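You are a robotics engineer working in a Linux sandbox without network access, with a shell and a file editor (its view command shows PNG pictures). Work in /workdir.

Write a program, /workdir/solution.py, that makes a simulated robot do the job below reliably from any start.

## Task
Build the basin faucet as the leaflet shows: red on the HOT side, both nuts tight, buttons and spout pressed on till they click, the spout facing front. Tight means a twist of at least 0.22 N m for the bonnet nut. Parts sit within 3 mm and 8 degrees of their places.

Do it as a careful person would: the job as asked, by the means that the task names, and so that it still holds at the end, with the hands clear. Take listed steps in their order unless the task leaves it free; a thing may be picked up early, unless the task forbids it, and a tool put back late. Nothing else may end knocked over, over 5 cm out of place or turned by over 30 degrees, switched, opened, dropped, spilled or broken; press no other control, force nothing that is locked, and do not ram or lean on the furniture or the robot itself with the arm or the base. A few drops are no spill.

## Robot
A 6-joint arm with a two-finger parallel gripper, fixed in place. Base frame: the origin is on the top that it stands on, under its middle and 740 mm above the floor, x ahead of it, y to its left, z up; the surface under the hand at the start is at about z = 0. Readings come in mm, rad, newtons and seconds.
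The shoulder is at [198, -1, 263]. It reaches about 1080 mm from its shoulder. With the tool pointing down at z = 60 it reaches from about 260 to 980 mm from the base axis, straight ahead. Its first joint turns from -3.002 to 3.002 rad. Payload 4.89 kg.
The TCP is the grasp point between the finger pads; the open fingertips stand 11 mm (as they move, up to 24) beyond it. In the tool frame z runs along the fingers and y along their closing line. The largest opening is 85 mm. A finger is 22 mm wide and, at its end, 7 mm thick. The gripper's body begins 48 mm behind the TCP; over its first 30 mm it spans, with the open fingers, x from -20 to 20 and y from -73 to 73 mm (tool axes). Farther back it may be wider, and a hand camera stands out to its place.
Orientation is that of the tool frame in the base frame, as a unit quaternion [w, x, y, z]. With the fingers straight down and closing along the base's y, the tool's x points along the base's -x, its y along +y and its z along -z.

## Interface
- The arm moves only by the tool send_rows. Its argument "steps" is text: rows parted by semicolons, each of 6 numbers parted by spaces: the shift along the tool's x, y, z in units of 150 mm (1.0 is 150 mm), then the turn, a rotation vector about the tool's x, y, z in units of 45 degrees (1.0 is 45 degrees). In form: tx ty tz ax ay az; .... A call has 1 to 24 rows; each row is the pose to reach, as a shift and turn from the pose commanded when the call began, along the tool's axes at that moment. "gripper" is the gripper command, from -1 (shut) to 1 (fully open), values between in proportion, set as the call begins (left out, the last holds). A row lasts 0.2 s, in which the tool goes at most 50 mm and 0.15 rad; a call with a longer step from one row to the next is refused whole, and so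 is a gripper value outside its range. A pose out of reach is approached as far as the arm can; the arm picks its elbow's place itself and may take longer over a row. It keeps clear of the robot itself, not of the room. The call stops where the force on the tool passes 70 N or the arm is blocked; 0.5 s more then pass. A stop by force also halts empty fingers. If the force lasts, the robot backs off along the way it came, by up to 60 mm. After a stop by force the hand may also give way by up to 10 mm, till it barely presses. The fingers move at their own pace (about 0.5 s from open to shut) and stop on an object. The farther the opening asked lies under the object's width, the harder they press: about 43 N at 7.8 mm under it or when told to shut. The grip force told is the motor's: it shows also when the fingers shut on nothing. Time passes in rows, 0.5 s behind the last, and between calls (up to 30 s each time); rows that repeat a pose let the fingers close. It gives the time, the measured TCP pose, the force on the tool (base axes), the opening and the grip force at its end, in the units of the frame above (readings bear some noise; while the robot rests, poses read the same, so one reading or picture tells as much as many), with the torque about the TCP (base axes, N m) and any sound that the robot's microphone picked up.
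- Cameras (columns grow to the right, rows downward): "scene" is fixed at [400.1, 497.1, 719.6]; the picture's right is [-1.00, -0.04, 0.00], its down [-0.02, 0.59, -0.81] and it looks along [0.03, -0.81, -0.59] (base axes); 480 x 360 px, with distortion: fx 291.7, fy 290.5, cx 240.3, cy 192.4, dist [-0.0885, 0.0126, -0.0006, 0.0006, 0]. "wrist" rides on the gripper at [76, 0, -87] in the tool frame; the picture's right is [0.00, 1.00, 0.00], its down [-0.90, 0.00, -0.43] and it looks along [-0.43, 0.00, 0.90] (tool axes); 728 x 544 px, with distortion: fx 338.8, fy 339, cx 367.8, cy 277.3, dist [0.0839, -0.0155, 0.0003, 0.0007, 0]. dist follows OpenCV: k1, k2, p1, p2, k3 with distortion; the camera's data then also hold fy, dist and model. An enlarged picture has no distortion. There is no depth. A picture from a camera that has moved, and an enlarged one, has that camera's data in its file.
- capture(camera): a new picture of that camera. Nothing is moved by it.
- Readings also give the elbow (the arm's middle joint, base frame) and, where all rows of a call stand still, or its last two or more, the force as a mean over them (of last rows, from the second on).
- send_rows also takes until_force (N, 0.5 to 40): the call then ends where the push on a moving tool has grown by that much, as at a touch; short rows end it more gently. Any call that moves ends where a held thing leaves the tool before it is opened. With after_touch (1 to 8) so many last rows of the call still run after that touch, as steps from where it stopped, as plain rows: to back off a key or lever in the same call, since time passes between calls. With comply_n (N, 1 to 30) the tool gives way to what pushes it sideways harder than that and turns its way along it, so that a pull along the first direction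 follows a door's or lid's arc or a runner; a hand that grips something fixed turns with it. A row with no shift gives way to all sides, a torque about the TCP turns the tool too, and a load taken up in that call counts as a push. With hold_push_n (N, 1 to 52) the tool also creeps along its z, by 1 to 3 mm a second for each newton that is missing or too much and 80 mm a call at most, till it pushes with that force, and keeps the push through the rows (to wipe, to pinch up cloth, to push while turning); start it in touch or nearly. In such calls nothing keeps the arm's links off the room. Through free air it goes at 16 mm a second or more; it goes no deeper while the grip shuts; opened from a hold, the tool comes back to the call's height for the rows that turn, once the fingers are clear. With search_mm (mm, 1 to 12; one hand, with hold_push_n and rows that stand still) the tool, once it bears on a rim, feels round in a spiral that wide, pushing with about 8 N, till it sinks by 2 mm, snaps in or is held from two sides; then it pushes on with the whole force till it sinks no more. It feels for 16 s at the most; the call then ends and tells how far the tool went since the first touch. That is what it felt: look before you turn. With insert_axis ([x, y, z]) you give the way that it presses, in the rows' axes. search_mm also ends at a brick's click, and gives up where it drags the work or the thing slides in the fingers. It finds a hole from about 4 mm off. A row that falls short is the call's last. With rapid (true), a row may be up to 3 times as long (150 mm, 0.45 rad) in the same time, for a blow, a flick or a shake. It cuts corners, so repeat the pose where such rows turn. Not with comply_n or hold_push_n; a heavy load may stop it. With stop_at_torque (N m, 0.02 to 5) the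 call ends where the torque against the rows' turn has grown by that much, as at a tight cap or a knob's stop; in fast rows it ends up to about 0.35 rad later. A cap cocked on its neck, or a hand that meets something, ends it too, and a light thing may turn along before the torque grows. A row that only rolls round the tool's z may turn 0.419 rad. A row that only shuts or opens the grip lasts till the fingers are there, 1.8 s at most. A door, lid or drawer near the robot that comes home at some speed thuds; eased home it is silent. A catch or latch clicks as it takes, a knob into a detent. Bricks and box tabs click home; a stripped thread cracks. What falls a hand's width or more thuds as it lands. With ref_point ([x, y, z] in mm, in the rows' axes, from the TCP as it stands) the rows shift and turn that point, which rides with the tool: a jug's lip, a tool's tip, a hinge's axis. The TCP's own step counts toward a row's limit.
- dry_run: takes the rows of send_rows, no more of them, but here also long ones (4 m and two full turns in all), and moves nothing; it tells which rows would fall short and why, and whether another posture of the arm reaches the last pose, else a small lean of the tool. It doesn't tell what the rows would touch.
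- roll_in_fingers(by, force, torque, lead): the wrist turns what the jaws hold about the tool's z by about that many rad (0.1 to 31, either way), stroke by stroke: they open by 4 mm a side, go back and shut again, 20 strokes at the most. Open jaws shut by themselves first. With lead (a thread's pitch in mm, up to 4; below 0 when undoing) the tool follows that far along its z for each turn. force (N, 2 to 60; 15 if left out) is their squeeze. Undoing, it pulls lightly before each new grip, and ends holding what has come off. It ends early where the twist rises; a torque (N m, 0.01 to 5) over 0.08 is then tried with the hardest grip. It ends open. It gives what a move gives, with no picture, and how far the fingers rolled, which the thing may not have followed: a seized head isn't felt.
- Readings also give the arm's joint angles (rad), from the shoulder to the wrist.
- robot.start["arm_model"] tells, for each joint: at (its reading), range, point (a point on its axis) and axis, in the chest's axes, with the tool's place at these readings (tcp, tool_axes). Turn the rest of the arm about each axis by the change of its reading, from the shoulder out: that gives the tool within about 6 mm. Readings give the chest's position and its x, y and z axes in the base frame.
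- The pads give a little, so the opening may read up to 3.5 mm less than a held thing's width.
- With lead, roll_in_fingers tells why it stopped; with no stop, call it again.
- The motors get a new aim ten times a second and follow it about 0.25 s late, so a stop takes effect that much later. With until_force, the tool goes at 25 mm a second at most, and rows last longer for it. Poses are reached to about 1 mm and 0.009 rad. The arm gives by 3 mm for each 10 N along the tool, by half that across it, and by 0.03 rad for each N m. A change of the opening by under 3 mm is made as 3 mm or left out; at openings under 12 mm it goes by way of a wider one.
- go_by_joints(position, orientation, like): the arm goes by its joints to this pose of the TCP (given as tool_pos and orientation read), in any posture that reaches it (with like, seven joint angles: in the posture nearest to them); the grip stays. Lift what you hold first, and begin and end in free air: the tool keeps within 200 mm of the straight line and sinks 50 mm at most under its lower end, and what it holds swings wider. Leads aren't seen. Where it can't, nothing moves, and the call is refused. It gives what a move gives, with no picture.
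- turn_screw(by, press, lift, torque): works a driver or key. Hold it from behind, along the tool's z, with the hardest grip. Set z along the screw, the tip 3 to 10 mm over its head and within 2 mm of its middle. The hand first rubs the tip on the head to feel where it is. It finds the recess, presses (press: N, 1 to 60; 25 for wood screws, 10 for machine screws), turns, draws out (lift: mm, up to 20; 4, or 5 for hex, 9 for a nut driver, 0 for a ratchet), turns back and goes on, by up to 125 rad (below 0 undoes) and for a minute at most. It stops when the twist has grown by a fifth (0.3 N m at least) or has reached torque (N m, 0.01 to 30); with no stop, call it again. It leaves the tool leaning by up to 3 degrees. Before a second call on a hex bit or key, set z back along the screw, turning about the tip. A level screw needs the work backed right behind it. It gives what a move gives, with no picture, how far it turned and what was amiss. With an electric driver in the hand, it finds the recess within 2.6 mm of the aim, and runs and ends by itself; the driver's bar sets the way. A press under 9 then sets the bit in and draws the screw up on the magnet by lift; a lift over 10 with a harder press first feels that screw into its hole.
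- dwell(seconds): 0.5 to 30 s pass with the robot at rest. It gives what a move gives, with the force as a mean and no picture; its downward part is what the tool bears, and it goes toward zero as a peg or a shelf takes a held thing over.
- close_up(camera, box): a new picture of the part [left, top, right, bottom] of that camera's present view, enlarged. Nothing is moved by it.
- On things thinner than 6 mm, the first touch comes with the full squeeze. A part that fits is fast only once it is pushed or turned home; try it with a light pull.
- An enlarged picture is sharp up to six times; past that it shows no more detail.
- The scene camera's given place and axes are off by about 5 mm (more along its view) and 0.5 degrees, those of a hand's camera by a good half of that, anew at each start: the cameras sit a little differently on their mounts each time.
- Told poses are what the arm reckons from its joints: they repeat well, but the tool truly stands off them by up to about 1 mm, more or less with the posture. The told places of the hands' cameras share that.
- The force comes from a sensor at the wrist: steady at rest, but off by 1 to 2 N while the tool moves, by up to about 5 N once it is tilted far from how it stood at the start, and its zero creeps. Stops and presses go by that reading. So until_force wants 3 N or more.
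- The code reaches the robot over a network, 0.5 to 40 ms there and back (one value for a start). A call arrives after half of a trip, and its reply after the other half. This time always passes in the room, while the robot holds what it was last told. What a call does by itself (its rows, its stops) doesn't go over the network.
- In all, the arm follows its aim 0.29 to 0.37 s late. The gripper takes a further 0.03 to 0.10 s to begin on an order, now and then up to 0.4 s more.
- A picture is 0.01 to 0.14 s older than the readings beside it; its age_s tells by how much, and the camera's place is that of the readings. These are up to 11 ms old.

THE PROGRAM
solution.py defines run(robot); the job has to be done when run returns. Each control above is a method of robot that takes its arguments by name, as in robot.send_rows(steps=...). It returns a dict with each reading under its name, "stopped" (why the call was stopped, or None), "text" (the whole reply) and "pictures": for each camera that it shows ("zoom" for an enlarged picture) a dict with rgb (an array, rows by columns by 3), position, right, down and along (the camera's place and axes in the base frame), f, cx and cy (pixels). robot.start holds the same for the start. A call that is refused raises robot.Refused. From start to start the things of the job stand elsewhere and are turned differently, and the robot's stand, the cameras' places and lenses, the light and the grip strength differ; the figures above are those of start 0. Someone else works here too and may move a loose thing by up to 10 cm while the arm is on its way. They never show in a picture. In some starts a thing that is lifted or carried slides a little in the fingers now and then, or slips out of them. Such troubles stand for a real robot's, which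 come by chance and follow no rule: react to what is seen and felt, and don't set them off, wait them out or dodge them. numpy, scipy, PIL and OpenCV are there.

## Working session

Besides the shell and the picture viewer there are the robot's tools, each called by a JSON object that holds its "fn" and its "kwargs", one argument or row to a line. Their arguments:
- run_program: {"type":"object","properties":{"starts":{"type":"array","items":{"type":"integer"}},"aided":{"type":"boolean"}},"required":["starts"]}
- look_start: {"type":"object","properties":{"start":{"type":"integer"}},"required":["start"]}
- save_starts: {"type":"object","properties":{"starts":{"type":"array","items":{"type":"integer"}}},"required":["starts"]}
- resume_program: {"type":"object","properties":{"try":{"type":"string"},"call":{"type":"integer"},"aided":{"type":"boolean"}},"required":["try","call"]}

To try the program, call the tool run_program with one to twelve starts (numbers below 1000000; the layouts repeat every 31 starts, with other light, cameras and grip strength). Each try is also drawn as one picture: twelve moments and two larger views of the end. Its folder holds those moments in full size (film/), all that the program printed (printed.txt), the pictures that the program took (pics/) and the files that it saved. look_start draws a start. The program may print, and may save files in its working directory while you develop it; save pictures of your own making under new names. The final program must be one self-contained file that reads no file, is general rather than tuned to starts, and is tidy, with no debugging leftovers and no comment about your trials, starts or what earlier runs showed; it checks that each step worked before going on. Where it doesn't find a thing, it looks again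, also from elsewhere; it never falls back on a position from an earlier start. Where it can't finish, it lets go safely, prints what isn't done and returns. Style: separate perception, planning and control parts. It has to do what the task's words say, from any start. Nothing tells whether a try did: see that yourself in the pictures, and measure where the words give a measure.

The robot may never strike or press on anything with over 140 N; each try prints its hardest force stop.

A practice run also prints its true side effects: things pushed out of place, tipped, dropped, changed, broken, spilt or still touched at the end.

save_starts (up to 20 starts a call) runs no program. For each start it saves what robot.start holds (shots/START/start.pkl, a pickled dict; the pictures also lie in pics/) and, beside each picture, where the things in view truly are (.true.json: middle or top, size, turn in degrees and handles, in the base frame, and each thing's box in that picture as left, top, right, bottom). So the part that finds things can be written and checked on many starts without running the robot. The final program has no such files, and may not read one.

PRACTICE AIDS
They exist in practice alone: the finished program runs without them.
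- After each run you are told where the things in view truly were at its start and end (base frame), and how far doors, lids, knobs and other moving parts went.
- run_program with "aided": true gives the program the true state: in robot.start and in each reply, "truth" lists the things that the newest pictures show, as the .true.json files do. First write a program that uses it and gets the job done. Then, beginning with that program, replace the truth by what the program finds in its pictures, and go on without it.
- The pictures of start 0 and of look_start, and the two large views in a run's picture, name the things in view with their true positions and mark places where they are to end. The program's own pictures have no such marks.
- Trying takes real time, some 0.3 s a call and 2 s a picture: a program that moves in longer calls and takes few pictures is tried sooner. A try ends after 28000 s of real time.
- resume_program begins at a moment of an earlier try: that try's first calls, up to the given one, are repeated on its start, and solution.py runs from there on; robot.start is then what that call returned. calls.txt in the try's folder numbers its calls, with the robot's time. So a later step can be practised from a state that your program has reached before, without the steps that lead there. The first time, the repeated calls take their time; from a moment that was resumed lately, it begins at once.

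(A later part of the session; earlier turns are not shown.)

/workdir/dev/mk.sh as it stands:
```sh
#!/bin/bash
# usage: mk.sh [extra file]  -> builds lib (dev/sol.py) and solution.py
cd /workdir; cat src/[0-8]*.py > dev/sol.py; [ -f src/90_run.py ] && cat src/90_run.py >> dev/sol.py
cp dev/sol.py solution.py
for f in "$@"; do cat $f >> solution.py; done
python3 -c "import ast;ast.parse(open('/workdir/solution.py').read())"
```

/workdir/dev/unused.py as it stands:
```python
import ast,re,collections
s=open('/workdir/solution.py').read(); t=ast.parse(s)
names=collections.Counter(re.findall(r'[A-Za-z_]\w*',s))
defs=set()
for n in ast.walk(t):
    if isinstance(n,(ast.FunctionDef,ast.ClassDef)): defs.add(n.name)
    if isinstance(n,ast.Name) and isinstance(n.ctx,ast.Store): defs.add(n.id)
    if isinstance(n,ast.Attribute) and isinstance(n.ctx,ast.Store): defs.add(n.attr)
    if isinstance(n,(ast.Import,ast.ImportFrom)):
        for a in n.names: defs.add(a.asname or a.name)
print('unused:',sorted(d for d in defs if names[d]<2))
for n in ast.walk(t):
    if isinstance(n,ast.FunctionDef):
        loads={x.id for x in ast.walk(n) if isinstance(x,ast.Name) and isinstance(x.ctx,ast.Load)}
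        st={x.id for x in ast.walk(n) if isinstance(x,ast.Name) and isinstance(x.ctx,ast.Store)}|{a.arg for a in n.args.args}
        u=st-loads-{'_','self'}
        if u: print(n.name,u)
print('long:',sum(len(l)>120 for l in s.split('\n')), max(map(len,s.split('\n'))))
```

```bash
cd /workdir; cat src/80_skills.py src/90_run.py
```

```text
# =====================================================================================================================
# Control: looking, taking and fitting
# =====================================================================================================================

HIGH = 360.0  # above everything on the bench
CALIBRATION_POSES = ((0, HIGH, 0.0), (0, 230, 0.0), (0, 230, 2.1), (0, 230, -2.1), (90, 300, -1.0))  # x, z, roll
SURVEY_SPOTS = ((250, -170), (-250, -170), (-250, 130), (250, 130))
SEARCH_SPOTS = ((0, 120), (-300, 280), (-430, 30), (-300, -100), (0, -80), (300, -100), (430, 30), (300, 280))
SEAL_GRIP = 22.8
TIGHT_TWIST, LEAST_TWIST = 0.3, 0.25  # N m
ATTEMPTS = 12
MOST_PRESS = 50.0
MOST_RISE, MOST_SKEW, MOST_LEAN = 3.2, 0.07, 0.062
CLICKS, SNAP_FITS = ("snap", "click"), ("red button", "blue button", "spout")


class Worker:
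    """The robot at its bench, with what it knows and what it holds."""

    def __init__(self, robot):
        self.arm = Arm(robot)
        self.camera = Camera(robot, self.arm)
        self.kinematics = self.arm.kinematics
        self.bench, self.grasp = None, None
        self.failed_grasps, self.been_to_seat, self.doubted = 0, False, np.eye(4)

    def planner(self, without=None):
        return Planner(self.bench, self.kinematics, self.arm.aim, without)

    def move(self, poses, opening=None):
        if not self.arm.follow(poses, opening):
            raise Setback(f"the arm stopped on its way ({self.arm.stopped})")

    def route_to(self, tool, opening=None):
        return self.planner().space.route(self.arm.aim, tool, max(round(self.arm.opening), opening or 0),
                                          self.grasp and self.grasp.load)

    def travel(self, tool, opening=None):
        self.move(self.route_to(tool, opening), opening)

    def look_from(self, tool, opening=None):
        """Goes to a viewpoint, or as near to it as the arm gets."""
        self.arm.follow(self.route_to(tool, opening), opening)

    def go_straight(self, tool, step=30.0):
        self.move(paced([self.arm.aim, tool], step, 0.12))

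    def rise_clear(self):
        self.arm.line(self.kinematics.within_reach(shifted(self.arm.aim, (HIGH - self.arm.aim[2, 3]) * Z)))

    # ----- Looking -----------------------------------------------------------------------------------------------

    def find_bench(self):
        """Finds the faucet's body and calibrates the hand camera on it."""
        arm, kinematics = self.arm, self.kinematics
        guesses = [pose[:3, 3] for pose in body_guesses([self.camera.scene])]
        start = heading(arm.pose[:3, 3] - kinematics.shoulder)
        ring = [kinematics.shoulder + 550 * level(start + swing) for swing in np.arange(0.4, 2.5, 0.5)]
        self.rise_clear()
        for place in guesses + ring:
            over = pointing_down((*place[:2], HIGH), heading(place - kinematics.shoulder))
            arm.follow(kinematics.sweep(arm.aim, kinematics.within_reach(over)), MOST_OPENING)
            body = find_body(self.camera.wide(), place)
            if body is not None and self.calibrate(body):
                return
        raise Setback("the faucet's body wasn't found")

    def calibrate(self, body):
        tools, views = [], []
        for x, z, roll in CALIBRATION_POSES:
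            tool = self.kinematics.within_reach(self.kinematics.pose(carry(body, (x, 0, z)), -Z, roll))
            self.arm.follow(self.kinematics.sweep(self.arm.aim, tool))
            tools.append(self.arm.pose)
            views.append(self.camera.zoom(carry(body, 60 * Z), 90))
        self.rise_clear()
        error, mount, body = adjust_camera(views, body)
        if error > 0.35:
            return False
        self.camera.mount, self.bench = mount, Bench(body)
        self.arm.adopt_offset(reading_offset(tools, views))
        return True

    def look_down(self, spot, facing, height=HIGH):
        """A wide view from above a spot, which like the heading is given in the body's frame."""
        tool = self.bench.body @ pointing_down((*spot, height), facing)
        self.look_from(self.kinematics.within_reach(tool), MOST_OPENING)
        return self.camera.wide()

    def survey(self):
        """Maps the bench."""
        bench, views = self.bench, []
        side = np.sign(carry(inverse(bench.body), self.arm.pose[:3, 3])[0]) or 1
        for facing in (np.pi / 2, np.pi / 4, 3 * np.pi / 4):
            views += [self.look_down((side * x, y), facing) for x, y in SURVEY_SPOTS]
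            bench.leaflet = find_leaflet(views, bench.body)
            bench.update_rack(views, bench.body[:3, 3], 560)
            if bench.leaflet is not None and bench.rack is not None:
                break
        for view in views:
            bench.update(view, view.eye, 520)

    def search(self, kind, near):
        """Looks for a part round a place, then all over the table, then on the faucet's body and on the rack."""
        bench = self.bench
        for tool in self.planner().viewpoints(Part("nut", rigid(near * [1, 1, 0])), 260)[:3]:
            self.look_from(tool, MOST_OPENING)
            bench.update(self.camera.wide(), near, 330)
            if bench.candidates(kind):
                return
        for facing, (x, y) in product((np.pi / 2, -np.pi / 2), SEARCH_SPOTS):
            view = self.look_down((x, y - 40 * np.sin(facing)), facing, 320)
            if kind in RACKED:
                bench.update_rack([view], view.eye, 350)
            bench.update(view, view.eye, 450)
            if bench.candidates(kind):
                return
        for stand in (pose for pose in (bench.body, bench.rack) if pose is not None):
            for tool in self.planner().viewpoints(Part("nut", stand), 230)[:4]:
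                self.look_from(tool, MOST_OPENING)
                bench.update_tops(self.camera.zoom(carry(stand, 30 * Z), 125), kind, stand[:3, 3])
            if bench.candidates(kind):
                return
        bench.passed_over.clear()
        if not bench.candidates(kind):
            raise Setback(f"no {kind} was found")

    def close_view(self, part):
        return self.camera.zoom(part.middle, part.shape.radius + 12)

    def sight(self, expected):
        """Goes over a loose part and measures it; None if it isn't there."""
        bench, kind = self.bench, expected.kind
        first, *others = self.planner(expected).viewpoints(expected, 75 if expected in bench.racked() else 125)[:3]
        self.look_from(first, 60)
        wide = self.camera.wide()
        if expected in bench.racked():
            bench.update_rack([wide], expected.middle, 300)
        bench.update(wide, expected.middle, 220)
        part = min(bench.candidates(kind), key=lambda other: gap(other.pose, expected.pose), default=None)
        if part is None or gap(part.pose, expected.pose) > 50:
            return None
        views = [self.close_view(part)]
        seen = (way_up if part.lies_flat else pinpoint)(views[0], part)
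        if kind in (*RACKED, "seal") or seen.lean > 0.1 or seen.score < 0.7 or self.failed_grasps:
            for tool in others:
                self.look_from(tool)
                views.append(self.close_view(part))
            fits = [fit_freely(views, way) for way in ([seen] if part.lies_flat else part.both_ways())]
            seen = max(fits, key=lambda fit: fit.score + 0.025 * fit.pose[:3, 2] @ expected.pose[:3, 2])
            if seen.score < 0.38 and others and kind not in RACKED:
                propped = fit_propped(views, seen)
                seen = propped if propped.score > 0.45 and bench.fitted_at(propped) is None else seen
        if seen.score < (0.55 if seen.is_lying_chrome else 0.25):
            bench.forget(part)
            return None
        part.pose = seen.pose
        return part

    def find(self, kind):
        near = self.arm.pose[:3, 3]
        for _ in range(6):
            if not self.bench.candidates(kind):
                self.search(kind, near)
            expected = self.bench.candidates(kind)[0]
            part, near = self.sight(expected), expected.middle
            if part is not None:
                return part
        raise Setback(f"no {kind} was seen clearly")

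    def views_of_seat(self, seat, most_rise):
        """Close views of a seat and of so much above it from one side after another, first from where the hand is."""
        pose, planner = seat.poses(self.bench.body, most_rise / 2)[0], self.planner()
        expected, here = Part(seat.kind, pose), self.arm.pose
        tools = planner.viewpoints(expected, 60)[:4]
        if gap(here, pose) < 30 and planner.space.hidden(expected, carry(here, CAMERA_AT)) < 0.4:
            tools = [None] + [tool for tool in tools if angle_between(tool[:3, 0], here[:3, 0]) > 0.5]
        for tool in tools:
            if tool is not None:
                self.look_from(tool, 60)
            yield self.camera.zoom(expected.middle, expected.shape.radius + most_rise / 2 + 8)

    def inspect(self, seat, most_rise=8):
        """The part that stands on a seat or up to so far above it, if there is one. Unless it is clearly down, it is
        looked at from more sides, and the slender rod is felt for."""
        stances, views = seat.stances(self.bench.body), []
        for view in self.views_of_seat(seat, most_rise):
            views.append(view)
            part = (rod_in_guide(views, stances[0], most_rise) if seat.kind == "rod"
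                    else part_on_axis(views, seat.kind, stances, most_rise))
            if part.score > 0.45 and self.is_down(part, seat) and (len(views) > 2 or seat.kind != "rod"):
                return part
        if seat.kind == "rod":
            return self.feel_for(part, seat)
        return part if part.score > 0.3 else None

    def feel_for(self, part, seat):
        """The part at the height at which the shut fingertips meet its top, if they do. They keep off the spout."""
        body, down = self.bench.body, shifted(part.pose, -self.rise(part, seat) * Z)
        x, y, z = carry(inverse(body) @ down, part.shape.top * Z)
        tool = self.reach_down(carry(body, (x, max(y, seat.at[1] - 1), z)), 0, 35)
        self.arm.line(shifted(tool, -5 * Z), 2.5, until_force=5)
        rise = self.arm.pose[2, 3] - tool[2, 3]
        self.go_straight(shifted(tool, 45 * Z), 10)
        return replace(part, pose=shifted(down, rise * Z)) if -MOST_RISE < rise < seat.mouth + 3 else None

    def rise(self, part, seat):
        return carry(inverse(self.bench.body), part.pose[:3, 3])[2] - seat.at[2]

    def is_down(self, part, seat):
        """Whether a part is as far down as it goes before it is screwed or pressed on."""
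        return part is not None and self.rise(part, seat) < MOST_RISE + (0 if seat.kind == "seal" else seat.rest)

    def is_home(self, part, seat):
        return part is not None and self.rise(part, seat) < MOST_RISE

    # ----- Taking and carrying -----------------------------------------------------------------------------------

    def take(self, part, seat):
        """Grips a part and lifts it. Each failure brings another grasp to the fore, and several another part."""
        arm, grasps = self.arm, self.planner(part).grasps(part, seat)
        first = self.failed_grasps % max(1, len(grasps))
        self.failed_grasps += 1
        if self.failed_grasps > 3:
            self.bench.passed_over.append(part)
        for grasp in grasps[first:] + grasps[:first]:
            tool = grasp.tool_for(part.pose)
            way = self.route_to(standoff(tool, part), grasp.opening)
            if arm.can_follow([*way, tool]):
                break
        else:
            part.score /= 2
            if part in self.bench.loose and part not in self.bench.racked():
                self.drag_clear(part)
            raise Setback(f"there was no room to take the {part.kind}")
        self.move(way, grasp.opening)
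        seen = self.last_look(part)
        tool = grasp.tool_for(seen.pose)
        outer = standoff(tool, seen)
        self.go_straight(outer)
        if not arm.line(tool, 5, until_force=6) and separation(arm.pose, tool) > 2.5:
            self.go_straight(outer)
            raise Setback(f"the fingers met something on their way to the {part.kind}")
        width = arm.pinch(SEAL_GRIP) if part.kind == "seal" else arm.grip(0)
        if abs(width + 0.5 - grasp.width) > 3.5:
            arm.grip(grasp.opening)
            self.go_straight(outer)
            raise Setback(f"the fingers closed to {width:.0f} mm and missed the {part.kind}")
        self.bench.forget(part)
        self.bench.passed_over.clear()
        self.grasp = replace(grasp, load=Part(part.kind, inverse(arm.pose) @ seen.pose), closed_to=width)
        self.failed_grasps = 0
        if not seen.is_lying_chrome:
            self.check_load(3.5)
        lifted = shifted(arm.aim, 32 * (seen.pose[:3, 2] if seen.lean < 0.2 else Z))
        self.go_straight(outer if depth_under_plate(seen) else lifted, 12)

    def last_look(self, part):
        """The part as it is seen from just before it. If that look fails twice at one place, the earlier ones count."""
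        seen = pinpoint(self.close_view(part), part)
        if seen.score > 0.25 and gap(seen.pose, part.pose) < 4:
            return seen
        if gap(self.doubted, part.pose) < 3:
            return part
        self.doubted = part.pose
        raise Setback(f"the {part.kind} is no longer where it was")

    def drag_clear(self, part):
        """Draws a hemmed-in part a little way towards the open with the shut fingertips."""
        arm = self.arm
        tool, way = self.planner(part).drag(part)
        self.travel(shifted(tool, 30 * Z), 0)
        if not arm.line(shifted(tool, -6 * Z), 2.5, until_force=4) and gap(arm.pose, tool) < 4:
            arm.push([shifted(arm.aim, reach * way) for reach in np.linspace(0, DRAG, 16)], 5)
        self.go_straight(shifted(arm.aim, 50 * Z), 10)

    def held(self):
        return Part(self.grasp.load.kind, self.arm.pose @ self.grasp.load.pose)

    def check_load(self, leeway=1.8):
        """Looks how the held part sits in the hand and tells whether that is as before. A part that has slid will be
        set down and taken anew, but for one that can't stand on the table."""
        grasp, expected, tool, opening = self.grasp, self.held(), self.arm.pose, self.arm.opening
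        view, tall = self.close_view(expected), expected.kind in RACKED
        seen, slid = fit_in_hand(view, expected, tool), fit_slipped(view, expected, tool)
        if opening < 1.5 or expected.kind == "seal" and max(seen.score, slid.score) < 0.2:
            self.grasp = None
            raise Setback(f"the {expected.kind} slipped out of the fingers")
        if expected.kind == "rod":  # its shaft is easily mistaken, and a slide along it is felt at the seat
            seen = slid = seen if seen.score > 0.7 else expected
        steady = (abs(opening - grasp.closed_to) < 0.9 and seen.score > 0.33
                  and np.linalg.norm(seen.middle - expected.middle) < leeway + tall
                  and (slid.score < seen.score + 0.25 or np.linalg.norm(slid.middle - expected.middle) < 4))
        if not steady:
            grasp.can_fit, grasp.closed_to = tall and slid.score > 0.4, opening
            seen = slid if slid.score > 0.4 else Part(seen.kind, shifted(expected.pose, -SAG / 2 * Z))
        grasp.load = Part(seen.kind, inverse(tool) @ seen.pose)
        return steady

    def bring(self, seat):
        """Carries the held part to over its seat, or over a free spot if it has to be taken anew."""
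        near = self.held().middle
        for _ in range(4):
            placing = self.planner().placing(self.grasp, seat, near)
            if placing is None:
                break
            hover = shifted(placing.pose, (seat.hover - placing.pose[2, 3] if placing.on_seat else 30) * Z)
            self.been_to_seat |= placing.on_seat
            self.travel(self.grasp.tool_for(hover))
            if not placing.on_seat or self.check_load():
                self.go_straight(self.grasp.tool_for(hover))
                return placing
            self.go_straight(shifted(self.arm.aim, SAG * Z))
        raise Setback(f"no way was found to set the {seat.kind} down")

    def set_down(self, placing):
        """Lowers the held part onto the table and lets go of it."""
        self.lower(placing.pose, 4, SAG)
        self.bench.loose.append(Part(self.release(placing.opening).kind, placing.pose, LEAST_SCORE))

    # ----- Fitting -----------------------------------------------------------------------------------------------

    def height_over(self, pose):
        return self.held().pose[2, 3] - pose[2, 3]

    def lower(self, pose, push, beyond=3.5):
        """Lowers the held part to a pose and a little beyond, or till it bears with this force."""
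        self.arm.shift(-(self.height_over(pose) + beyond) * Z, 4, until_force=push)

    def insert(self, seat, pose):
        """Lowers the held part onto its seat, feeling for the way in where it catches."""
        arm, slack = self.arm, max(2.5, 0.7 * seat.mouth - 1)
        if seat.kind == "seal":
            return self.lower(pose, 12, 0)
        self.lower(pose, 5)
        for reach in (0, 2, 3, 4):
            if abs(arm.opening - self.grasp.closed_to) > 1.5:
                raise Setback(f"the {seat.kind} slid in the fingers")
            height = self.height_over(pose)
            if height < 2.5 or reach and height < slack or arm.heard(*CLICKS):
                return
            if reach and seat.kind in RACKED and height > seat.mouth + 4:
                self.allow_for_sag(height - seat.mouth)
                raise Setback(f"the {seat.kind} hangs {height - seat.mouth:.0f} mm lower than it was taken")
            if reach:
                arm.push([arm.aim] * 3, 12, search_mm=reach)
            self.lower(pose, 12 if reach else 7)
        if self.height_over(pose) > slack:
            self.grasp.can_fit = seat.kind == "spout"
            raise Setback(f"the {seat.kind} stuck {self.height_over(pose):.0f} mm above its seat")

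    def allow_for_sag(self, sag):
        """Takes in that the held part has been felt to hang so much lower than it was thought to."""
        held = self.held()
        self.grasp.load = Part(held.kind, inverse(self.arm.pose) @ shifted(held.pose, -sag * Z))

    def lean_rod(self, pose):
        """Feels for both sides of the rod's guide, and sets the rod against one of them, where it stays upright
        instead of tipping across."""
        arm = self.arm
        off_axis = (carry(self.held().pose, KNOB.middle) - pose[:3, 3]) * [1, 1, 0]
        self.go_straight(shifted(arm.aim, 3 * Z - off_axis))
        middle, sideways, idle = arm.aim, arm.aim[:3, 1], arm.force
        for side in (-1, 1):
            self.go_straight(shifted(middle, 5.5 * side * sideways))
            if side * (idle - arm.force) @ sideways < 1.8:
                self.grasp.can_fit = False
                raise Setback("the rod missed its guide")
        self.go_straight(shifted(middle, 4 * sideways))
        arm.shift(-6 * Z, 3, until_force=5)

    def press(self, travel):
        """Pushes down, harder each time, till something clicks."""
        deepest = self.arm.aim[2, 3] - travel
        for push in (12, 20, 30, 40):
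            if not self.arm.heard(*CLICKS):
                self.arm.shift((deepest - 0.4 * push - self.arm.aim[2, 3]) * Z, 2.5, until_force=push)
        if not self.arm.heard(*CLICKS):
            self.arm.push([self.arm.aim] * 15, MOST_PRESS)

    def release(self, opening):
        part, self.grasp = self.held(), None
        self.arm.grip(opening)
        self.go_straight(standoff(self.arm.aim, part))
        return part

    def reach_down(self, point, opening, height, without=None):
        """Brings the fingertips to so high over a point and returns the pose that has them at it."""
        tool = self.planner(without).fingertips_at(point, opening)[0]
        self.travel(shifted(tool, height * Z), opening)
        return tool

    def press_button(self, button):
        """Presses a button home with the tips of the shut fingers."""
        tool = self.reach_down(carry(button.pose, (button.shape.top + 5) * Z), 0, 15, button)
        self.go_straight(tool)
        self.press(10)
        self.go_straight(shifted(tool, 25 * Z))

    def rub_seal_on(self):
        """Circles the shut fingertips on the spigot's end, which works a seal that has caught there over it."""
        arm = self.arm
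        tool = self.reach_down(carry(self.bench.body, (*SPIGOT_AT, SPIGOT_TOP + 2)), 0, 25)
        arm.line(tool, 2.5, until_force=5)
        middle = arm.aim
        arm.push([shifted(middle, 3 * level(step * np.pi / 4)) for step in range(22)] + [middle] * 2, 10)
        self.go_straight(shifted(tool, 35 * Z), 10)

    def push_seal_down(self, seat):
        """Runs the fingertips down both sides of the spigot."""
        tool = self.reach_down(carry(self.bench.body, seat.at + SHAPES["seal"].top * Z), 19, 35)
        self.arm.line(tool, 3, until_force=8)
        self.go_straight(shifted(tool, 45 * Z), 10)

    def tighten(self, nut):
        """Runs a nut down its thread stroke by stroke and pulls it tight."""
        arm, (band,) = self.arm, BANDS["nut"]
        middle, opening = carry(nut.pose, band.spot), band.width + 11
        start, stroke = self.planner(nut).stroke(middle, fingertip(band.width) - band.depth, opening)
        turned, twist, whole_way = 0.0, 0.0, 2 * np.pi * THREAD_LENGTH / THREAD_PITCH
        self.travel(shifted(start, 45 * Z), opening)
        arm.line(start, 5, until_force=6)
        while twist < LEAST_TWIST and turned < 2 * whole_way:
            arm.swing(middle, -swung(start, arm.aim))
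            self.go_straight(shifted(start, -THREAD_LENGTH * min(1, turned / whole_way) * Z))
            idle = arm.twist_about(middle)
            if abs(arm.grip(band.width - 3) + 0.5 - band.width) > 2:
                arm.grip(opening)
                break
            ran_freely = arm.swing(middle, stroke - 0.15, stop_at_torque=0.15)
            if not ran_freely or turned > whole_way:
                twist = self.pull_tight(middle, stroke + 0.05 - swung(start, arm.aim), idle)
            turned += max(0.3, swung(start, arm.aim))
            arm.grip(opening)
        self.go_straight(shifted(arm.aim, 60 * Z))
        if twist < LEAST_TWIST:
            raise Setback("the nut didn't come tight")

    def pull_tight(self, middle, most_angle, idle):
        """Turns the nut in small steps with a firm grip and returns its twist, beyond the sensor's idle reading."""
        arm, start, twists = self.arm, self.arm.aim, [0.0]
        arm.grip(0)
        while twists[-1] < TIGHT_TWIST and swung(start, arm.aim) < most_angle:
            arm.swing(middle, 0.01 if twists[-1] > 0.12 else 0.02)
            twists.append(arm.twist_about(middle) - idle)
            if len(twists) > 9 and max(twists[-4:]) < max(twists[:-4]) + 0.02:
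                break
        return twists[-1]

    def skew(self, handle):
        return wrap(heading(handle.pose[:3, 0]) - heading(self.bench.body[:3, 0]), np.pi / 2)

    def square_up(self, handle):
        """Turns a fitted handle till its arms are square to the body."""
        arm, grasps = self.arm, self.planner(self.bench.fitted_at(handle)).ways_to_take(handle, 0.0)
        if not grasps:
            raise Setback("there is no room to turn the handle")
        tool = grasps[0].tool_for(handle.pose)
        self.travel(shifted(tool, 50 * Z), grasps[0].opening)
        arm.line(tool, 5, until_force=6)
        arm.grip(grasps[0].width - 3)
        arm.swing(handle.middle, self.skew(handle), stop_at_torque=0.3)
        arm.grip(grasps[0].opening)
        self.go_straight(shifted(arm.aim, 50 * Z))

    def put_on(self, seat, part):
        """Takes a part to its seat, by way of the table if it has to be gripped anew."""
        for _ in range(6):
            if self.grasp is None:
                self.take(part or self.find(seat.kind), seat)
            placing, part = self.bring(seat), None
            if placing.on_seat:
                break
            self.set_down(placing)
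        else:
            raise Setback(f"the {seat.kind} couldn't be taken in a way to fit it")
        self.insert(seat, placing.pose)
        if seat.kind == "spout":
            self.press(22)
        elif seat.kind == "rod":
            self.lean_rod(placing.pose)
        self.release(placing.opening)

    def make_fast(self, seat):
        """Sees to it that the part on a seat is home, tight or clicked in."""
        part = self.inspect(seat)
        if seat.kind == "seal":
            for remedy in (self.rub_seal_on, partial(self.push_seal_down, seat)) * 2:
                if not self.is_home(part, seat):
                    remedy()
                    part = self.inspect(seat)
        elif seat.kind == "rod":
            for _ in range(3):
                if part is not None and part.score > 0.45 and part.lean > MOST_LEAN:
                    self.put_on(seat, part)
                    part = self.inspect(seat)
        if not self.is_down(part, seat):
            raise Setback(f"the {seat.kind} isn't down on its seat")
        if seat.kind == "nut":
            self.tighten(part)
            part = self.inspect(seat)
        elif "button" in seat.kind and not self.arm.heard(*CLICKS):
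            self.press_button(part)
            part = self.inspect(seat)
        elif seat.kind == "handle" and abs(self.skew(part)) > MOST_SKEW:
            self.square_up(part)
            part = self.inspect(seat)
        if not self.is_home(part, seat) or seat.kind == "handle" and abs(self.skew(part)) > MOST_SKEW:
            raise Setback(f"the {seat.kind} isn't home")
        if seat.kind in SNAP_FITS and not self.arm.heard(*CLICKS):
            raise Setback(f"the {seat.kind} didn't click")

    def build_in(self, seat):
        """Does one step of the leaflet. After a setback it goes on from what it then finds."""
        self.arm.sounds.clear()
        self.failed_grasps, self.been_to_seat = 0, False
        for attempt in range(ATTEMPTS):
            try:
                if attempt:
                    self.recover()
                there = self.inspect(seat, 30) if self.been_to_seat and self.grasp is None else None
                if not self.is_down(there, seat) and (there is None or seat.kind != "seal"):
                    self.put_on(seat, there)
                self.make_fast(seat)
                self.bench.fitted.append(Part(seat.kind, seat.poses(self.bench.body)[0]))
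                return
            except (Setback, self.arm.robot.Refused) as setback:
                print(f"{seat.name}: {setback}")
        raise Setback(f"the {seat.name} failed {ATTEMPTS} times")

    def recover(self):
        """Gets the hand clear after a setback, and finds out whether it still holds its part."""
        arm = self.arm
        if arm.opening < 1.5 or "left the tool" in (arm.stopped or ""):
            self.grasp = None
        arm.line(self.kinematics.within_reach(shifted(arm.aim, 40 * Z)), 10)
        if self.grasp is not None:
            self.check_load()

    def check_handles(self):
        """Squares up any handle that the later work has turned."""
        for seat in LEAFLET_STEPS:
            part = self.inspect(seat) if seat.kind == "handle" else None
            if part is not None and abs(self.skew(part)) > MOST_SKEW:
                self.square_up(part)

    def let_go(self):
        """Sets down what the hand still holds and takes the hand clear of the work."""
        self.recover()
        placing = self.grasp and self.planner().on_table(self.grasp, self.held().middle)
        if placing:
            self.travel(self.grasp.tool_for(shifted(placing.pose, 30 * Z)))
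            self.set_down(placing)
        self.rise_clear()


# =====================================================================================================================
# The job
# =====================================================================================================================


def run(robot):
    worker, to_do = Worker(robot), list(LEAFLET_STEPS)
    try:
        worker.find_bench()
        worker.survey()
        while to_do:
            worker.build_in(to_do[0])
            to_do.pop(0)
        worker.check_handles()
    except (Setback, robot.Refused) as trouble:
        print(f"Giving up: {trouble}.")
    try:
        worker.let_go()
    except (Setback, robot.Refused) as trouble:
        print(f"The hand couldn't be taken clear: {trouble}.")
    print("Not done: " + ", ".join(seat.name for seat in to_do) + "." if to_do else "The faucet is built.")
```

```bash
cd /workdir; dev/mk.sh dev/dbg.py; cat dev/tr.sh; python3 dev/unused.py
```

```text
#!/bin/bash
# tr.sh run from to [pattern]
awk -v a=$2 -v b=$3 '{n=substr($1,2)+0; if(n>=a&&n<=b)print}' /workdir/runs/$1/trace.txt | grep -E "${4:-.}" | sed -e "s/the commanded pose is now the measured one//; s/the torque grew by the amount asked/TORQUE/; s/'until_force'/uf/; s/'gripper'/g/; s/   */ /g" | cut -c1-${W:-210}
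unused: ['__getattr__']
_wrap {'keep'}
outline {'eye'}
find {'row'}
long: 11 447
```

{"fn": "run_program", "kwargs": {
  "starts": [167,168,169,165,152,174],
  "aided": true
}}

```text
start 167: the program ran to its end; ended at 766 s after 437 calls; force stops 0; side effects: none; picture: runs/050_start167/film.png
truly, at the start (base frame, mm): valve cartridge middle [449.0, 187.0, 37.0], turned 103.0 degrees; trim cover middle [850.0, -292.0, 17.0], turned -129.0 degrees; cross handle middle [746.0, -340.0, 9.0], turned 32.0 degrees; valve cartridge middle [652.0, -50.0, 37.0], turned 82.0 degrees; trim cover middle [694.0, -165.0, 17.0], turned 86.0 degrees; cross handle middle [833.0, -442.0, 9.0], turned -27.0 degrees; spout seal middle [458.0, -306.0, 5.0], turned 171.0 degrees; lift rod middle [410.0, 57.0, 63.0], turned -35.0 degrees; bonnet nut middle [402.0, -94.0, 7.0], turned -23.0 degrees; index button middle [726.0, -261.0, 8.0], turned 88.0 degrees; bonnet nut middle [270.0, -152.0, 7.0], turned -44.0 degrees; index button middle [797.0, -213.0, 8.0], turned -136.0 degrees; swan spout middle [478.0, 60.0, 98.0], turned 145.0 degrees; valve rack middle [388.0, 71.0, 22.0], turned -35.0 degrees; leaflet middle [773.0, 72.0, 133.0], turned -48.0 degrees
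truly, at the end (base frame, mm): trim cover middle [609.0, -243.0, 67.0], turned -132.0 degrees; cross handle middle [609.0, -242.0, 93.0], turned 45.0 degrees; trim cover middle [536.0, -168.0, 67.0], turned 98.0 degrees; cross handle middle [536.0, -168.0, 93.0], turned -45.0 degrees; spout seal middle [568.0, -210.0, 55.0], turned -135.0 degrees; lift rod middle [587.0, -193.0, 87.0], turned 0.0 degrees; index button middle [536.0, -168.0, 110.0], turned 88.0 degrees; index button middle [609.0, -242.0, 110.0], turned -139.0 degrees; swan spout middle [541.0, -237.0, 137.0], turned -45.0 degrees; leaflet middle [773.0, 72.0, 133.0], turned -48.0 degrees
blue button on the COLD side: the blue button is no longer where it was
The faucet is built.

start 168: the program ran to its end; ended at 812 s after 452 calls; force stops 0; side effects: none; picture: runs/050_start168/film.png
truly, at the start (base frame, mm): valve cartridge middle [537.0, -424.0, 37.0], turned -41.0 degrees; trim cover middle [227.0, -186.0, 17.0], turned -95.0 degrees; cross handle middle [356.0, -416.0, 9.0], turned -105.0 degrees; valve cartridge middle [611.0, -217.0, 37.0], turned -50.0 degrees; trim cover middle [62.0, -274.0, 17.0], turned 149.0 degrees; cross handle middle [38.0, -444.0, 9.0], turned 61.0 degrees; spout seal middle [423.0, -75.0, 5.0], turned 46.0 degrees; lift rod middle [554.0, -390.0, 63.0], turned 156.0 degrees; bonnet nut middle [539.0, -242.0, 7.0], turned 179.0 degrees; index button middle [145.0, -300.0, 8.0], turned -135.0 degrees; bonnet nut middle [609.0, -146.0, 7.0], turned 45.0 degrees; index button middle [235.0, -350.0, 8.0], turned -57.0 degrees; swan spout middle [488.0, -407.0, 98.0], turned -24.0 degrees
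truly, at the end (base frame, mm): trim cover middle [297.0, -260.0, 67.0], turned -79.0 degrees; cross handle middle [298.0, -259.0, 93.0], turned -90.0 degrees; trim cover middle [402.0, -260.0, 67.0], turned -151.0 degrees; cross handle middle [402.0, -259.0, 93.0], turned 90.0 degrees; spout seal middle [350.0, -254.0, 55.0], turned 0.0 degrees; lift rod middle [352.0, -278.0, 87.0], turned 135.0 degrees; index button middle [402.0, -260.0, 110.0], turned -91.0 degrees; index button middle [298.0, -259.0, 110.0], turned -42.0 degrees; swan spout middle [349.0, -215.0, 137.0], turned -179.0 degrees; leaflet middle [326.0, -603.0, 133.0], turned 177.0 degrees
The faucet is built.

start 169: the program ran to its end; ended at 816 s after 489 calls; force stops 0; side effects: none; picture: runs/050_start169/film.png
truly, at the start (base frame, mm): valve cartridge middle [795.0, -262.0, 37.0], turned -176.0 degrees; trim cover middle [386.0, -145.0, 17.0], turned 83.0 degrees; cross handle middle [244.0, -321.0, 9.0], turned 153.0 degrees; valve cartridge middle [959.0, -219.0, 37.0], turned 70.0 degrees; trim cover middle [421.0, -382.0, 17.0], turned 59.0 degrees; cross handle middle [31.0, -301.0, 9.0], turned -100.0 degrees; spout seal middle [705.0, -281.0, 5.0], turned 151.0 degrees; lift rod middle [581.0, -352.0, 63.0], turned -176.0 degrees; bonnet nut middle [644.0, -96.0, 7.0], turned 143.0 degrees; index button middle [201.0, -433.0, 8.0], turned 162.0 degrees; bonnet nut middle [758.0, -177.0, 7.0], turned -178.0 degrees; index button middle [276.0, -436.0, 8.0], turned -56.0 degrees; swan spout middle [530.0, -397.0, 98.0], turned 4.0 degrees
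truly, at the end (base frame, mm): trim cover middle [398.0, -260.0, 67.0], turned 58.0 degrees; cross handle middle [502.0, -260.0, 93.0], turned -179.0 degrees; trim cover middle [502.0, -260.0, 67.0], turned 44.0 degrees; cross handle middle [398.0, -260.0, 93.0], turned 0.0 degrees; lift rod middle [452.0, -278.0, 87.0], turned 121.0 degrees; index button middle [502.0, -260.0, 110.0], turned -120.0 degrees; index button middle [398.0, -260.0, 110.0], turned -41.0 degrees; swan spout middle [450.0, -215.0, 137.0], turned 180.0 degrees; valve rack middle [606.0, -351.0, 22.0], turned -176.0 degrees; leaflet middle [531.0, -581.0, 133.0], turned 176.0 degrees
red button on the HOT side: the arm stopped on its way (stopped in row 11: the held thing left the tool; the commanded pose is now the measured one)
spout seal: the seal slipped out of the fingers
The faucet is built.

start 165: the program ran to its end; ended at 809 s after 471 calls; force stops 0; side effects: none; picture: runs/050_start165/film.png
truly, at the start (base frame, mm): valve cartridge middle [871.0, -124.0, 37.0], turned 95.0 degrees; trim cover middle [507.0, -422.0, 17.0], turned 76.0 degrees; cross handle middle [116.0, -282.0, 9.0], turned -60.0 degrees; valve cartridge middle [756.0, -91.0, 37.0], turned -156.0 degrees; trim cover middle [252.0, -297.0, 17.0], turned 20.0 degrees; cross handle middle [360.0, -232.0, 9.0], turned -8.0 degrees; spout seal middle [916.0, -510.0, 5.0], turned -126.0 degrees; lift rod middle [766.0, -326.0, 63.0], turned 166.0 degrees; bonnet nut middle [655.0, -131.0, 7.0], turned -148.0 degrees; index button middle [192.0, -269.0, 8.0], turned 71.0 degrees; bonnet nut middle [832.0, -210.0, 7.0], turned 177.0 degrees; index button middle [421.0, -410.0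, 8.0], turned -128.0 degrees; swan spout middle [704.0, -353.0, 98.0], turned -14.0 degrees
truly, at the end (base frame, mm): trim cover middle [497.0, -260.0, 67.0], turned 90.0 degrees; cross handle middle [497.0, -260.0, 93.0], turned 0.0 degrees; trim cover middle [602.0, -260.0, 67.0], turned 65.0 degrees; cross handle middle [602.0, -260.0, 93.0], turned 0.0 degrees; spout seal middle [550.0, -254.0, 55.0], turned -115.0 degrees; lift rod middle [552.0, -278.0, 87.0], turned 135.0 degrees; index button middle [602.0, -260.0, 110.0], turned 117.0 degrees; index button middle [498.0, -260.0, 110.0], turned -113.0 degrees; swan spout middle [550.0, -215.0, 137.0], turned -179.0 degrees; leaflet middle [441.0, -604.0, 133.0], turned 178.0 degrees
The faucet is built.

start 152: the program ran to its end; ended at 886 s after 495 calls; force stops 0; side effects: none; picture: runs/050_start152/film.png
truly, at the start (base frame, mm): valve cartridge middle [529.0, -69.0, 37.0], turned 124.0 degrees; trim cover middle [312.0, -265.0, 17.0], turned 121.0 degrees; cross handle middle [450.0, -107.0, 9.0], turned -86.0 degrees; valve cartridge middle [588.0, 269.0, 37.0], turned 115.0 degrees; trim cover middle [316.0, 129.0, 17.0], turned -100.0 degrees; cross handle middle [238.0, -121.0, 9.0], turned 115.0 degrees; spout seal middle [679.0, 352.0, 5.0], turned -100.0 degrees; lift rod middle [586.0, 106.0, 63.0], turned -123.0 degrees; bonnet nut middle [447.0, 171.0, 7.0], turned -72.0 degrees; bonnet nut middle [475.0, 293.0, 7.0], turned -119.0 degrees; index button middle [405.0, -229.0, 8.0], turned -37.0 degrees; swan spout middle [592.0, 38.0, 98.0], turned 57.0 degrees; valve rack middle [600.0, 128.0, 22.0], turned -123.0 degrees; leaflet middle [577.0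, -243.0, 133.0], turned -135.0 degrees
truly, at the end (base frame, mm): trim cover middle [324.0, -44.0, 67.0], turned 121.0 degrees; cross handle middle [398.0, 30.0, 93.0], turned -45.0 degrees; trim cover middle [398.0, 29.0, 67.0], turned -144.0 degrees; cross handle middle [324.0, -44.0, 93.0], turned 135.0 degrees; spout seal middle [356.0, -3.0, 55.0], turned -165.0 degrees; lift rod middle [375.0, -19.0, 87.0], turned 180.0 degrees; index button middle [398.0, 30.0, 110.0], turned -117.0 degrees; index button middle [324.0, -44.0, 110.0], turned -22.0 degrees; swan spout middle [329.0, 24.0, 137.0], turned -134.0 degrees; leaflet middle [577.0, -243.0, 133.0], turned -135.0 degrees
spout seal: the seal slipped out of the fingers
The faucet is built.

start 174: the program ran to its end; ended at 826 s after 507 calls; force stops 0; side effects: none; picture: runs/050_start174/film.png
truly, at the start (base frame, mm): valve cartridge middle [538.0, -409.0, 37.0], turned 109.0 degrees; trim cover middle [132.0, -292.0, 17.0], turned 145.0 degrees; cross handle middle [102.0, -386.0, 9.0], turned 52.0 degrees; valve cartridge middle [766.0, -450.0, 37.0], turned -45.0 degrees; trim cover middle [266.0, -263.0, 17.0], turned -156.0 degrees; cross handle middle [338.0, -393.0, 9.0], turned -121.0 degrees; spout seal middle [670.0, -205.0, 5.0], turned -67.0 degrees; lift rod middle [747.0, -328.0, 63.0], turned -179.0 degrees; bonnet nut middle [612.0, -109.0, 7.0], turned -36.0 degrees; index button middle [178.0, -451.0, 8.0], turned 145.0 degrees; bonnet nut middle [683.0, -141.0, 7.0], turned 110.0 degrees; index button middle [236.0, -456.0, 8.0], turned 154.0 degrees; swan spout middle [694.0, -370.0, 98.0], turned 1.0 degrees; valve rack middle [774.0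, -327.0, 22.0], turned -179.0 degrees
truly, at the end (base frame, mm): trim cover middle [398.0, -260.0, 67.0], turned -117.0 degrees; cross handle middle [398.0, -260.0, 93.0], turned 90.0 degrees; trim cover middle [501.0, -260.0, 67.0], turned -124.0 degrees; cross handle middle [502.0, -260.0, 93.0], turned -90.0 degrees; lift rod middle [448.0, -278.0, 87.0], turned 0.0 degrees; index button middle [502.0, -260.0, 110.0], turned -171.0 degrees; index button middle [398.0, -260.0, 110.0], turned -176.0 degrees; swan spout middle [449.0, -215.0, 137.0], turned -179.0 degrees; leaflet middle [493.0, -588.0, 133.0], turned 176.0 degrees
cover on the HOT side: the arm stopped on its way (stopped in row 6: the held thing left the tool; the commanded pose is now the measured one)
The faucet is built.
```

```bash
cd /workdir; for s in 167 168 169 165 152 174; do echo == $s; n=$(grep -n "bring lift rod\|bring rod\|bring .*rod" runs/050_start$s/trace.txt | tail -1 | cut -d: -f1); tail -n +$n runs/050_start$s/trace.txt | cut -c1-170 | grep -v truth | head -14; done
```

```text
== 167
[416 725s] bring lift rod -> Placing(c2.6 o31 seat1 [-0. 18. 28.]) 
[417 730s]    send 24 {'until_force': 5} [ -0.   18.  172.1] j6 1.772 F [0.4, 0.1, 1.7] Mz 0.0 w 13.0 g 49.7 
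[418 733s]    send 8 {'until_force': 5} [  0.2  18.3 149.8] j6 1.772 F [0.2, -0.5, 1.7] Mz -0.01 w 13.0 g 49.7 stopped in row 8: touch
[419 734s]    send 2  [  0.   18.  152.7] j6 1.772 F [-0.1, 0.1, 0.7] Mz -0.02 w 13.0 g 50.0 
[420 735s]    send 2  [ -4.   18.3 152.9] j6 1.773 F [2.2, -2.8, -0.7] Mz -0.02 w 13.0 g 49.4 
[421 736s]    send 2  [  3.4  18.6 152.7] j6 1.766 F [-2.3, 1.7, 0.2] Mz -0.01 w 13.0 g 49.3 
[422 737s]    send 2  [  2.9  18.7 152.5] j6 1.768 F [-3.1, 2.2, 1.2] Mz -0.01 w 13.0 g 49.2 
[423 738s]    send 3 {'until_force': 5} [  2.9  18.3 149.7] j6 1.766 F [-0.2, 0.6, 1.9] Mz -0.01 w 13.0 g 50.0 stopped in row 3: touch
[424 739s]    send 1 {'gripper': -0.27} [  2.8  18.4 149.6] j6 1.766 F [0.1, 0.7, 1.0] Mz -0.02 w 31.0 g 0.0 
[430 750s] inspect lift rod -> rod@[-0.3 18.  30.5] lean1.7 q0.51 
[430 750s] build_in lift rod -> None (4.2s)
[432 756s]    send 1 {'gripper': 0.41} [-52.4  -0.3 165.8] j6 0.398 F [0.4, -0.9, 1.0] Mz -0.01 w 60.1 g 0.0 
[433 756s] part_on_axis  -> handle@[-51.8   0.6  85.4] lean0.1 q0.50 
[433 756s] inspect handle on the HOT side -> handle@[-51.8   0.6  85.4] lean0.1 q0.50 
== 168
[429 765s] bring lift rod -> Placing(c2.6 o31 seat1 [-0. 18. 28.]) 
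[430 770s]    send 24 {'until_force': 5} [ -0.8  18.4 169. ] j6 0.468 F [-0.7, 0.3, 1.0] Mz 0.0 w 12.9 g 45.3 
[431 772s]    send 7 {'until_force': 5} [ -1.2  18.9 148.8] j6 0.468 F [-0.3, -0.9, 1.4] Mz 0.0 w 12.9 g 44.7 stopped in row 7: touch
[432 774s]    send 2  [  0.1  18.3 151.8] j6 0.466 F [-0.5, 0.1, 0.7] Mz 0.0 w 12.9 g 44.7 
[433 775s]    send 2  [  4.   18.5 152. ] j6 0.449 F [3.9, -0.1, -0.4] Mz -0.02 w 12.9 g 44.5 
[434 776s]    send 2  [ -4.7  18.5 151.8] j6 0.489 F [-3.9, 0.2, 1.5] Mz 0.0 w 12.9 g 44.1 
[435 777s]    send 2  [ -3.7  18.4 151.9] j6 0.48 F [-1.1, -0.3, 1.3] Mz -0.02 w 12.9 g 45.2 
[436 778s]    send 3 {'until_force': 5} [ -3.5  18.7 148.6] j6 0.48 F [-1.1, 0.1, 1.8] Mz 0.01 w 12.9 g 44.6 stopped in row 3: touch
[437 779s]    send 1 {'gripper': -0.27} [ -3.5  18.7 148.6] j6 0.48 F [-0.4, 0.3, 1.0] Mz 0.01 w 31.2 g 0.0 
[446 800s] inspect lift rod -> rod@[ 0.4 18.1 29.6] lean2.2 q0.54 
[446 800s] build_in lift rod -> None (4.2s)
[448 803s] part_on_axis  -> handle@[-52.5  -1.   84.8] lean0.2 q0.51 
[448 803s] inspect handle on the HOT side -> handle@[-52.5  -1.   84.8] lean0.2 q0.51 
[448 803s] skew handle@[-52.5  -1.   84.8] lean0.2 q0.51 -> -0.00 
== 169
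[467 775s] bring lift rod -> Placing(c2.7 o31 seat1 [ 0. 18. 28.]) 
[468 780s]    send 24 {'until_force': 5} [ -0.8  19.1 171.6] j6 0.661 F [1.0, 0.1, 0.6] Mz 0.0 w 12.9 g 41.8 
[469 782s]    send 8 {'until_force': 5} [ -0.7  19.2 149. ] j6 0.661 F [0.9, 0.2, 1.6] Mz 0.01 w 12.9 g 41.4 stopped in row 8: touch
[470 783s]    send 2  [ -1.1  18.4 152.1] j6 0.663 F [0.8, -0.2, 0.3] Mz -0.01 w 12.9 g 41.7 
[471 784s]    send 2  [  3.8  18.5 152.4] j6 0.648 F [5.6, 0.2, -0.3] Mz 0.0 w 12.9 g 41.9 
[472 786s]    send 2  [ -4.7  18.5 151.9] j6 0.675 F [-3.9, -0.1, 0.0] Mz 0.01 w 12.9 g 41.9 
[473 786s]    send 2  [ -3.7  18.8 151.6] j6 0.67 F [-3.7, 0.5, 1.2] Mz -0.01 w 12.9 g 41.8 
[474 788s]    send 3 {'until_force': 5} [ -3.5  18.4 149.2] j6 0.672 F [0.3, -0.3, 1.1] Mz 0.0 w 12.9 g 42.0 stopped in row 3: touch
[475 789s]    send 1 {'gripper': -0.27} [ -3.4  18.4 149.1] j6 0.672 F [1.3, 0.0, 0.7] Mz 0.01 w 31.2 g 0.0 
[483 805s] inspect lift rod -> rod@[ 0.5 18.  29.6] lean2.4 q0.61 
[483 805s] build_in lift rod -> None (4.4s)
[485 809s] part_on_axis  -> handle@[-52.1   0.5  84.4] lean0.0 q0.51 
[485 809s] inspect handle on the HOT side -> handle@[-52.1   0.5  84.4] lean0.0 q0.51 
[485 809s] skew handle@[-52.1   0.5  84.4] lean0.0 q0.51 -> 0.01 
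== 165
[447 762s] bring lift rod -> Placing(c2.7 o31 seat1 [ 0. 18. 28.]) 
[448 768s]    send 24 {'until_force': 5} [  1.1  18.6 172.5] j6 0.799 F [-0.1, -0.1, 0.4] Mz 0.03 w 12.9 g 38.1 
[449 770s]    send 8 {'until_force': 5} [  1.   18.6 149.9] j6 0.798 F [0.0, -0.6, 1.1] Mz 0.03 w 12.9 g 37.4 stopped in row 8: touch
[450 771s]    send 2  [  0.9  18.5 153. ] j6 0.798 F [0.0, 0.2, -0.4] Mz 0.03 w 12.9 g 37.8 
[451 772s]    send 2  [  4.9  18.8 153.5] j6 0.791 F [3.6, 0.2, -1.0] Mz 0.02 w 12.9 g 37.8 
[452 773s]    send 2  [ -3.5  18.1 152.3] j6 0.813 F [-4.1, -0.5, 0.4] Mz 0.02 w 12.9 g 37.6 
[453 774s]    send 2  [ -3.   18.2 152.8] j6 0.81 F [-3.0, 0.1, 0.4] Mz 0.02 w 12.9 g 38.2 
[454 775s]    send 3 {'until_force': 5} [ -3.1  18.2 149.7] j6 0.81 F [-0.8, 0.0, 0.2] Mz 0.02 w 12.9 g 37.9 stopped in row 3: touch
[455 776s]    send 1 {'gripper': -0.27} [ -3.1  18.2 149.7] j6 0.81 F [-0.3, 0.0, -0.2] Mz 0.02 w 31.3 g 0.0 
[462 788s] inspect lift rod -> rod@[ 0.5 18.1 29.6] lean2.1 q0.57 
[462 788s] build_in lift rod -> None (4.1s)
[464 792s] part_on_axis  -> handle@[-51.5   0.1  84.9] lean0.1 q0.48 
[464 792s] inspect handle on the HOT side -> handle@[-51.5   0.1  84.9] lean0.1 q0.48 
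[464 792s] skew handle@[-51.5   0.1  84.9] lean0.1 q0.48 -> -0.00 
== 152
[472 836s] bring lift rod -> Placing(c3.0 o31 seat1 [ 0. 18. 28.]) 
[473 841s]    send 24 {'until_force': 5} [ -0.6  18.5 171.6] j6 0.276 F [0.8, 0.2, -1.5] Mz 0.04 w 12.9 g 35.7 
[474 843s]    send 8 {'until_force': 5} [ -0.8  18.6 149.3] j6 0.276 F [0.8, -0.1, -0.1] Mz 0.02 w 12.9 g 35.6 stopped in row 8: touch
[475 844s]    send 2  [  0.   18.1 152.4] j6 0.274 F [0.8, -0.2, -1.3] Mz 0.03 w 12.9 g 36.1 
[476 845s]    send 2  [  4.2  18.3 152.4] j6 0.25 F [3.7, 2.3, -0.8] Mz 0.02 w 12.9 g 35.7 
[477 846s]    send 2  [ -4.4  17.8 151.8] j6 0.302 F [-2.4, -3.0, -0.3] Mz 0.04 w 13.2 g 36.3 
[478 847s]    send 2  [ -3.5  18.2 151.9] j6 0.29 F [-2.8, -3.0, -0.2] Mz 0.02 w 13.2 g 35.7 
[479 849s]    send 3 {'until_force': 5} [ -3.7  18.3 149.1] j6 0.293 F [-0.3, -0.8, -0.7] Mz 0.03 w 13.2 g 35.7 stopped in row 3: touch
[480 850s]    send 1 {'gripper': -0.27} [ -3.7  18.3 149. ] j6 0.293 F [0.3, -0.1, -1.5] Mz 0.03 w 31.2 g 0.1 
[489 871s] inspect lift rod -> rod@[ 0.5 18.  29.6] lean2.3 q0.54 
[489 871s] build_in lift rod -> None (4.0s)
[491 876s] part_on_axis  -> handle@[-52.5   0.2  84.7] lean0.0 q0.49 
[491 876s] inspect handle on the HOT side -> handle@[-52.5   0.2  84.7] lean0.0 q0.49 
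[491 876s] skew handle@[-52.5   0.2  84.7] lean0.0 q0.49 -> 0.00 
== 174
[487 791s] bring lift rod -> Placing(c3.0 o31 seat1 [-0. 18. 28.]) 
[488 797s]    send 24 {'until_force': 5} [ -0.4  18.3 171.9] j6 -2.466 F [-0.1, -0.2, 0.7] Mz 0.06 w 12.7 g 37.1 
[489 799s]    send 8 {'until_force': 5} [ -0.7  18.3 148.7] j6 -2.466 F [-0.3, -0.4, 0.7] Mz 0.04 w 12.7 g 36.6 stopped in row 8: touch
[490 800s]    send 2  [ -0.4  18.2 151.8] j6 -2.466 F [0.4, -0.4, -0.1] Mz 0.04 w 12.7 g 36.6 
[491 801s]    send 2  [ -4.9  18.6 151.5] j6 -2.454 F [-3.8, -0.5, 0.4] Mz 0.03 w 12.7 g 36.8 
[492 802s]    send 2  [  3.7  18.7 151.8] j6 -2.48 F [3.8, 0.3, -0.2] Mz 0.05 w 12.7 g 36.6 
[493 803s]    send 2  [  3.2  18.2 151.9] j6 -2.471 F [3.7, -1.3, -0.7] Mz 0.05 w 12.7 g 37.3 
[494 804s]    send 3 {'until_force': 5} [  3.   18.4 148.7] j6 -2.475 F [1.0, -0.2, 0.4] Mz 0.05 w 12.7 g 36.6 stopped in row 3: touch
[495 805s]    send 1 {'gripper': -0.27} [  3.   18.4 148.6] j6 -2.475 F [0.3, -0.4, 0.0] Mz 0.05 w 31.3 g 0.0 
[501 815s] inspect lift rod -> rod@[-0.5 18.  28.6] lean2.1 q0.52 
[501 815s] build_in lift rod -> None (4.3s)
[503 819s] part_on_axis  -> handle@[-52.5  -0.3  85. ] lean0.1 q0.52 
[503 819s] inspect handle on the HOT side -> handle@[-52.5  -0.3  85. ] lean0.1 q0.52 
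[503 819s] skew handle@[-52.5  -0.3  85. ] lean0.1 q0.52 -> 0.01 
```

```bash
cd /workdir; dev/mk.sh; python3 dev/unused.py; grep -n "def outline\|def find\b" -A6 solution.py | head -60
```

```text
unused: []
outline {'eye'}
find {'row'}
long: 0 120
160:    def outline(self, eye, spacing):
161-        """Points and tangents of the creases and of the silhouette, as seen from the eye."""
162-        points, tangents = [np.zeros((0, 3))], [np.zeros((0, 3))]
163-        for index, (radius, height) in enumerate(self.corners):
164-            if radius > 0:
165-                out = self._ring(radius, spacing)
166-                ring = radius * out + height * Z
--
217:    def outline(self, eye, spacing):
218-        points, tangents = self._axis(spacing)
219-        aside = self.radius * unit(np.cross(tangents, eye - points))
220-        return np.vstack([points + aside, points - aside]), np.vstack([tangents, tangents])
221-
222-    def skin(self, spacing):
223-        points, tangents = self._axis(2 * spacing)
--
241:    def outline(self, eye, spacing):
242-        a, b = self.half
243-        xs, ys = (np.arange(self.rounding + 2 - h, h - self.rounding - 2, 2 * spacing) for h in self.half)
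244-        long, short = lattice(xs, [-b, b], [self.top]), lattice([-a, a], ys, [self.top])
245-        return np.vstack([long, short]), np.vstack([np.tile(X, (len(long), 1)), np.tile(Y, (len(short), 1))])
246-
247-    def skin(self, spacing):
--
289:    def outline(self, eye):
290-        pieces = [(solid.pose, *solid.outline(carry(inverse(solid.pose), eye), self.spacing)) for solid in self.solids]
291-        points = np.vstack([carry(pose, points) for pose, points, _ in pieces])
292-        tangents = np.vstack([tangents @ pose[:3, :3].T for pose, _, tangents in pieces])
293-        shown = ~self.hides(points, eye)
294-        return points[shown], tangents[shown]
295-
--
794:    def find(self, pattern, headings, allowed, count=1):
795-        """The best places of a pattern among the allowed cells, as pairs of score and pose."""
796-        places = np.argwhere(allowed)
797-        if not len(places):
798-            return []
799-        scores = np.ones((len(headings), len(places)), np.float32)
800-        for row, angle in zip(scores, headings):
--
2129:    def find(self, kind):
2130-        near = self.arm.pose[:3, 3]
2131-        for _ in range(6):
2132-            if not self.bench.candidates(kind):
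2133-                self.search(kind, near)
2134-            expected = self.bench.candidates(kind)[0]
2135-            part, near = self.sight(expected), expected.middle
```

```bash
cd /workdir; dev/mk.sh dev/dbg.py; ls runs/050_start167; df -h . | tail -1; du -sh runs
```

```text
calls.txt
film
film.png
log.pkl
pics
printed.txt
solution.py
trace.txt
/dev/vda        252G   17G   66G  20% /
15G	runs
```

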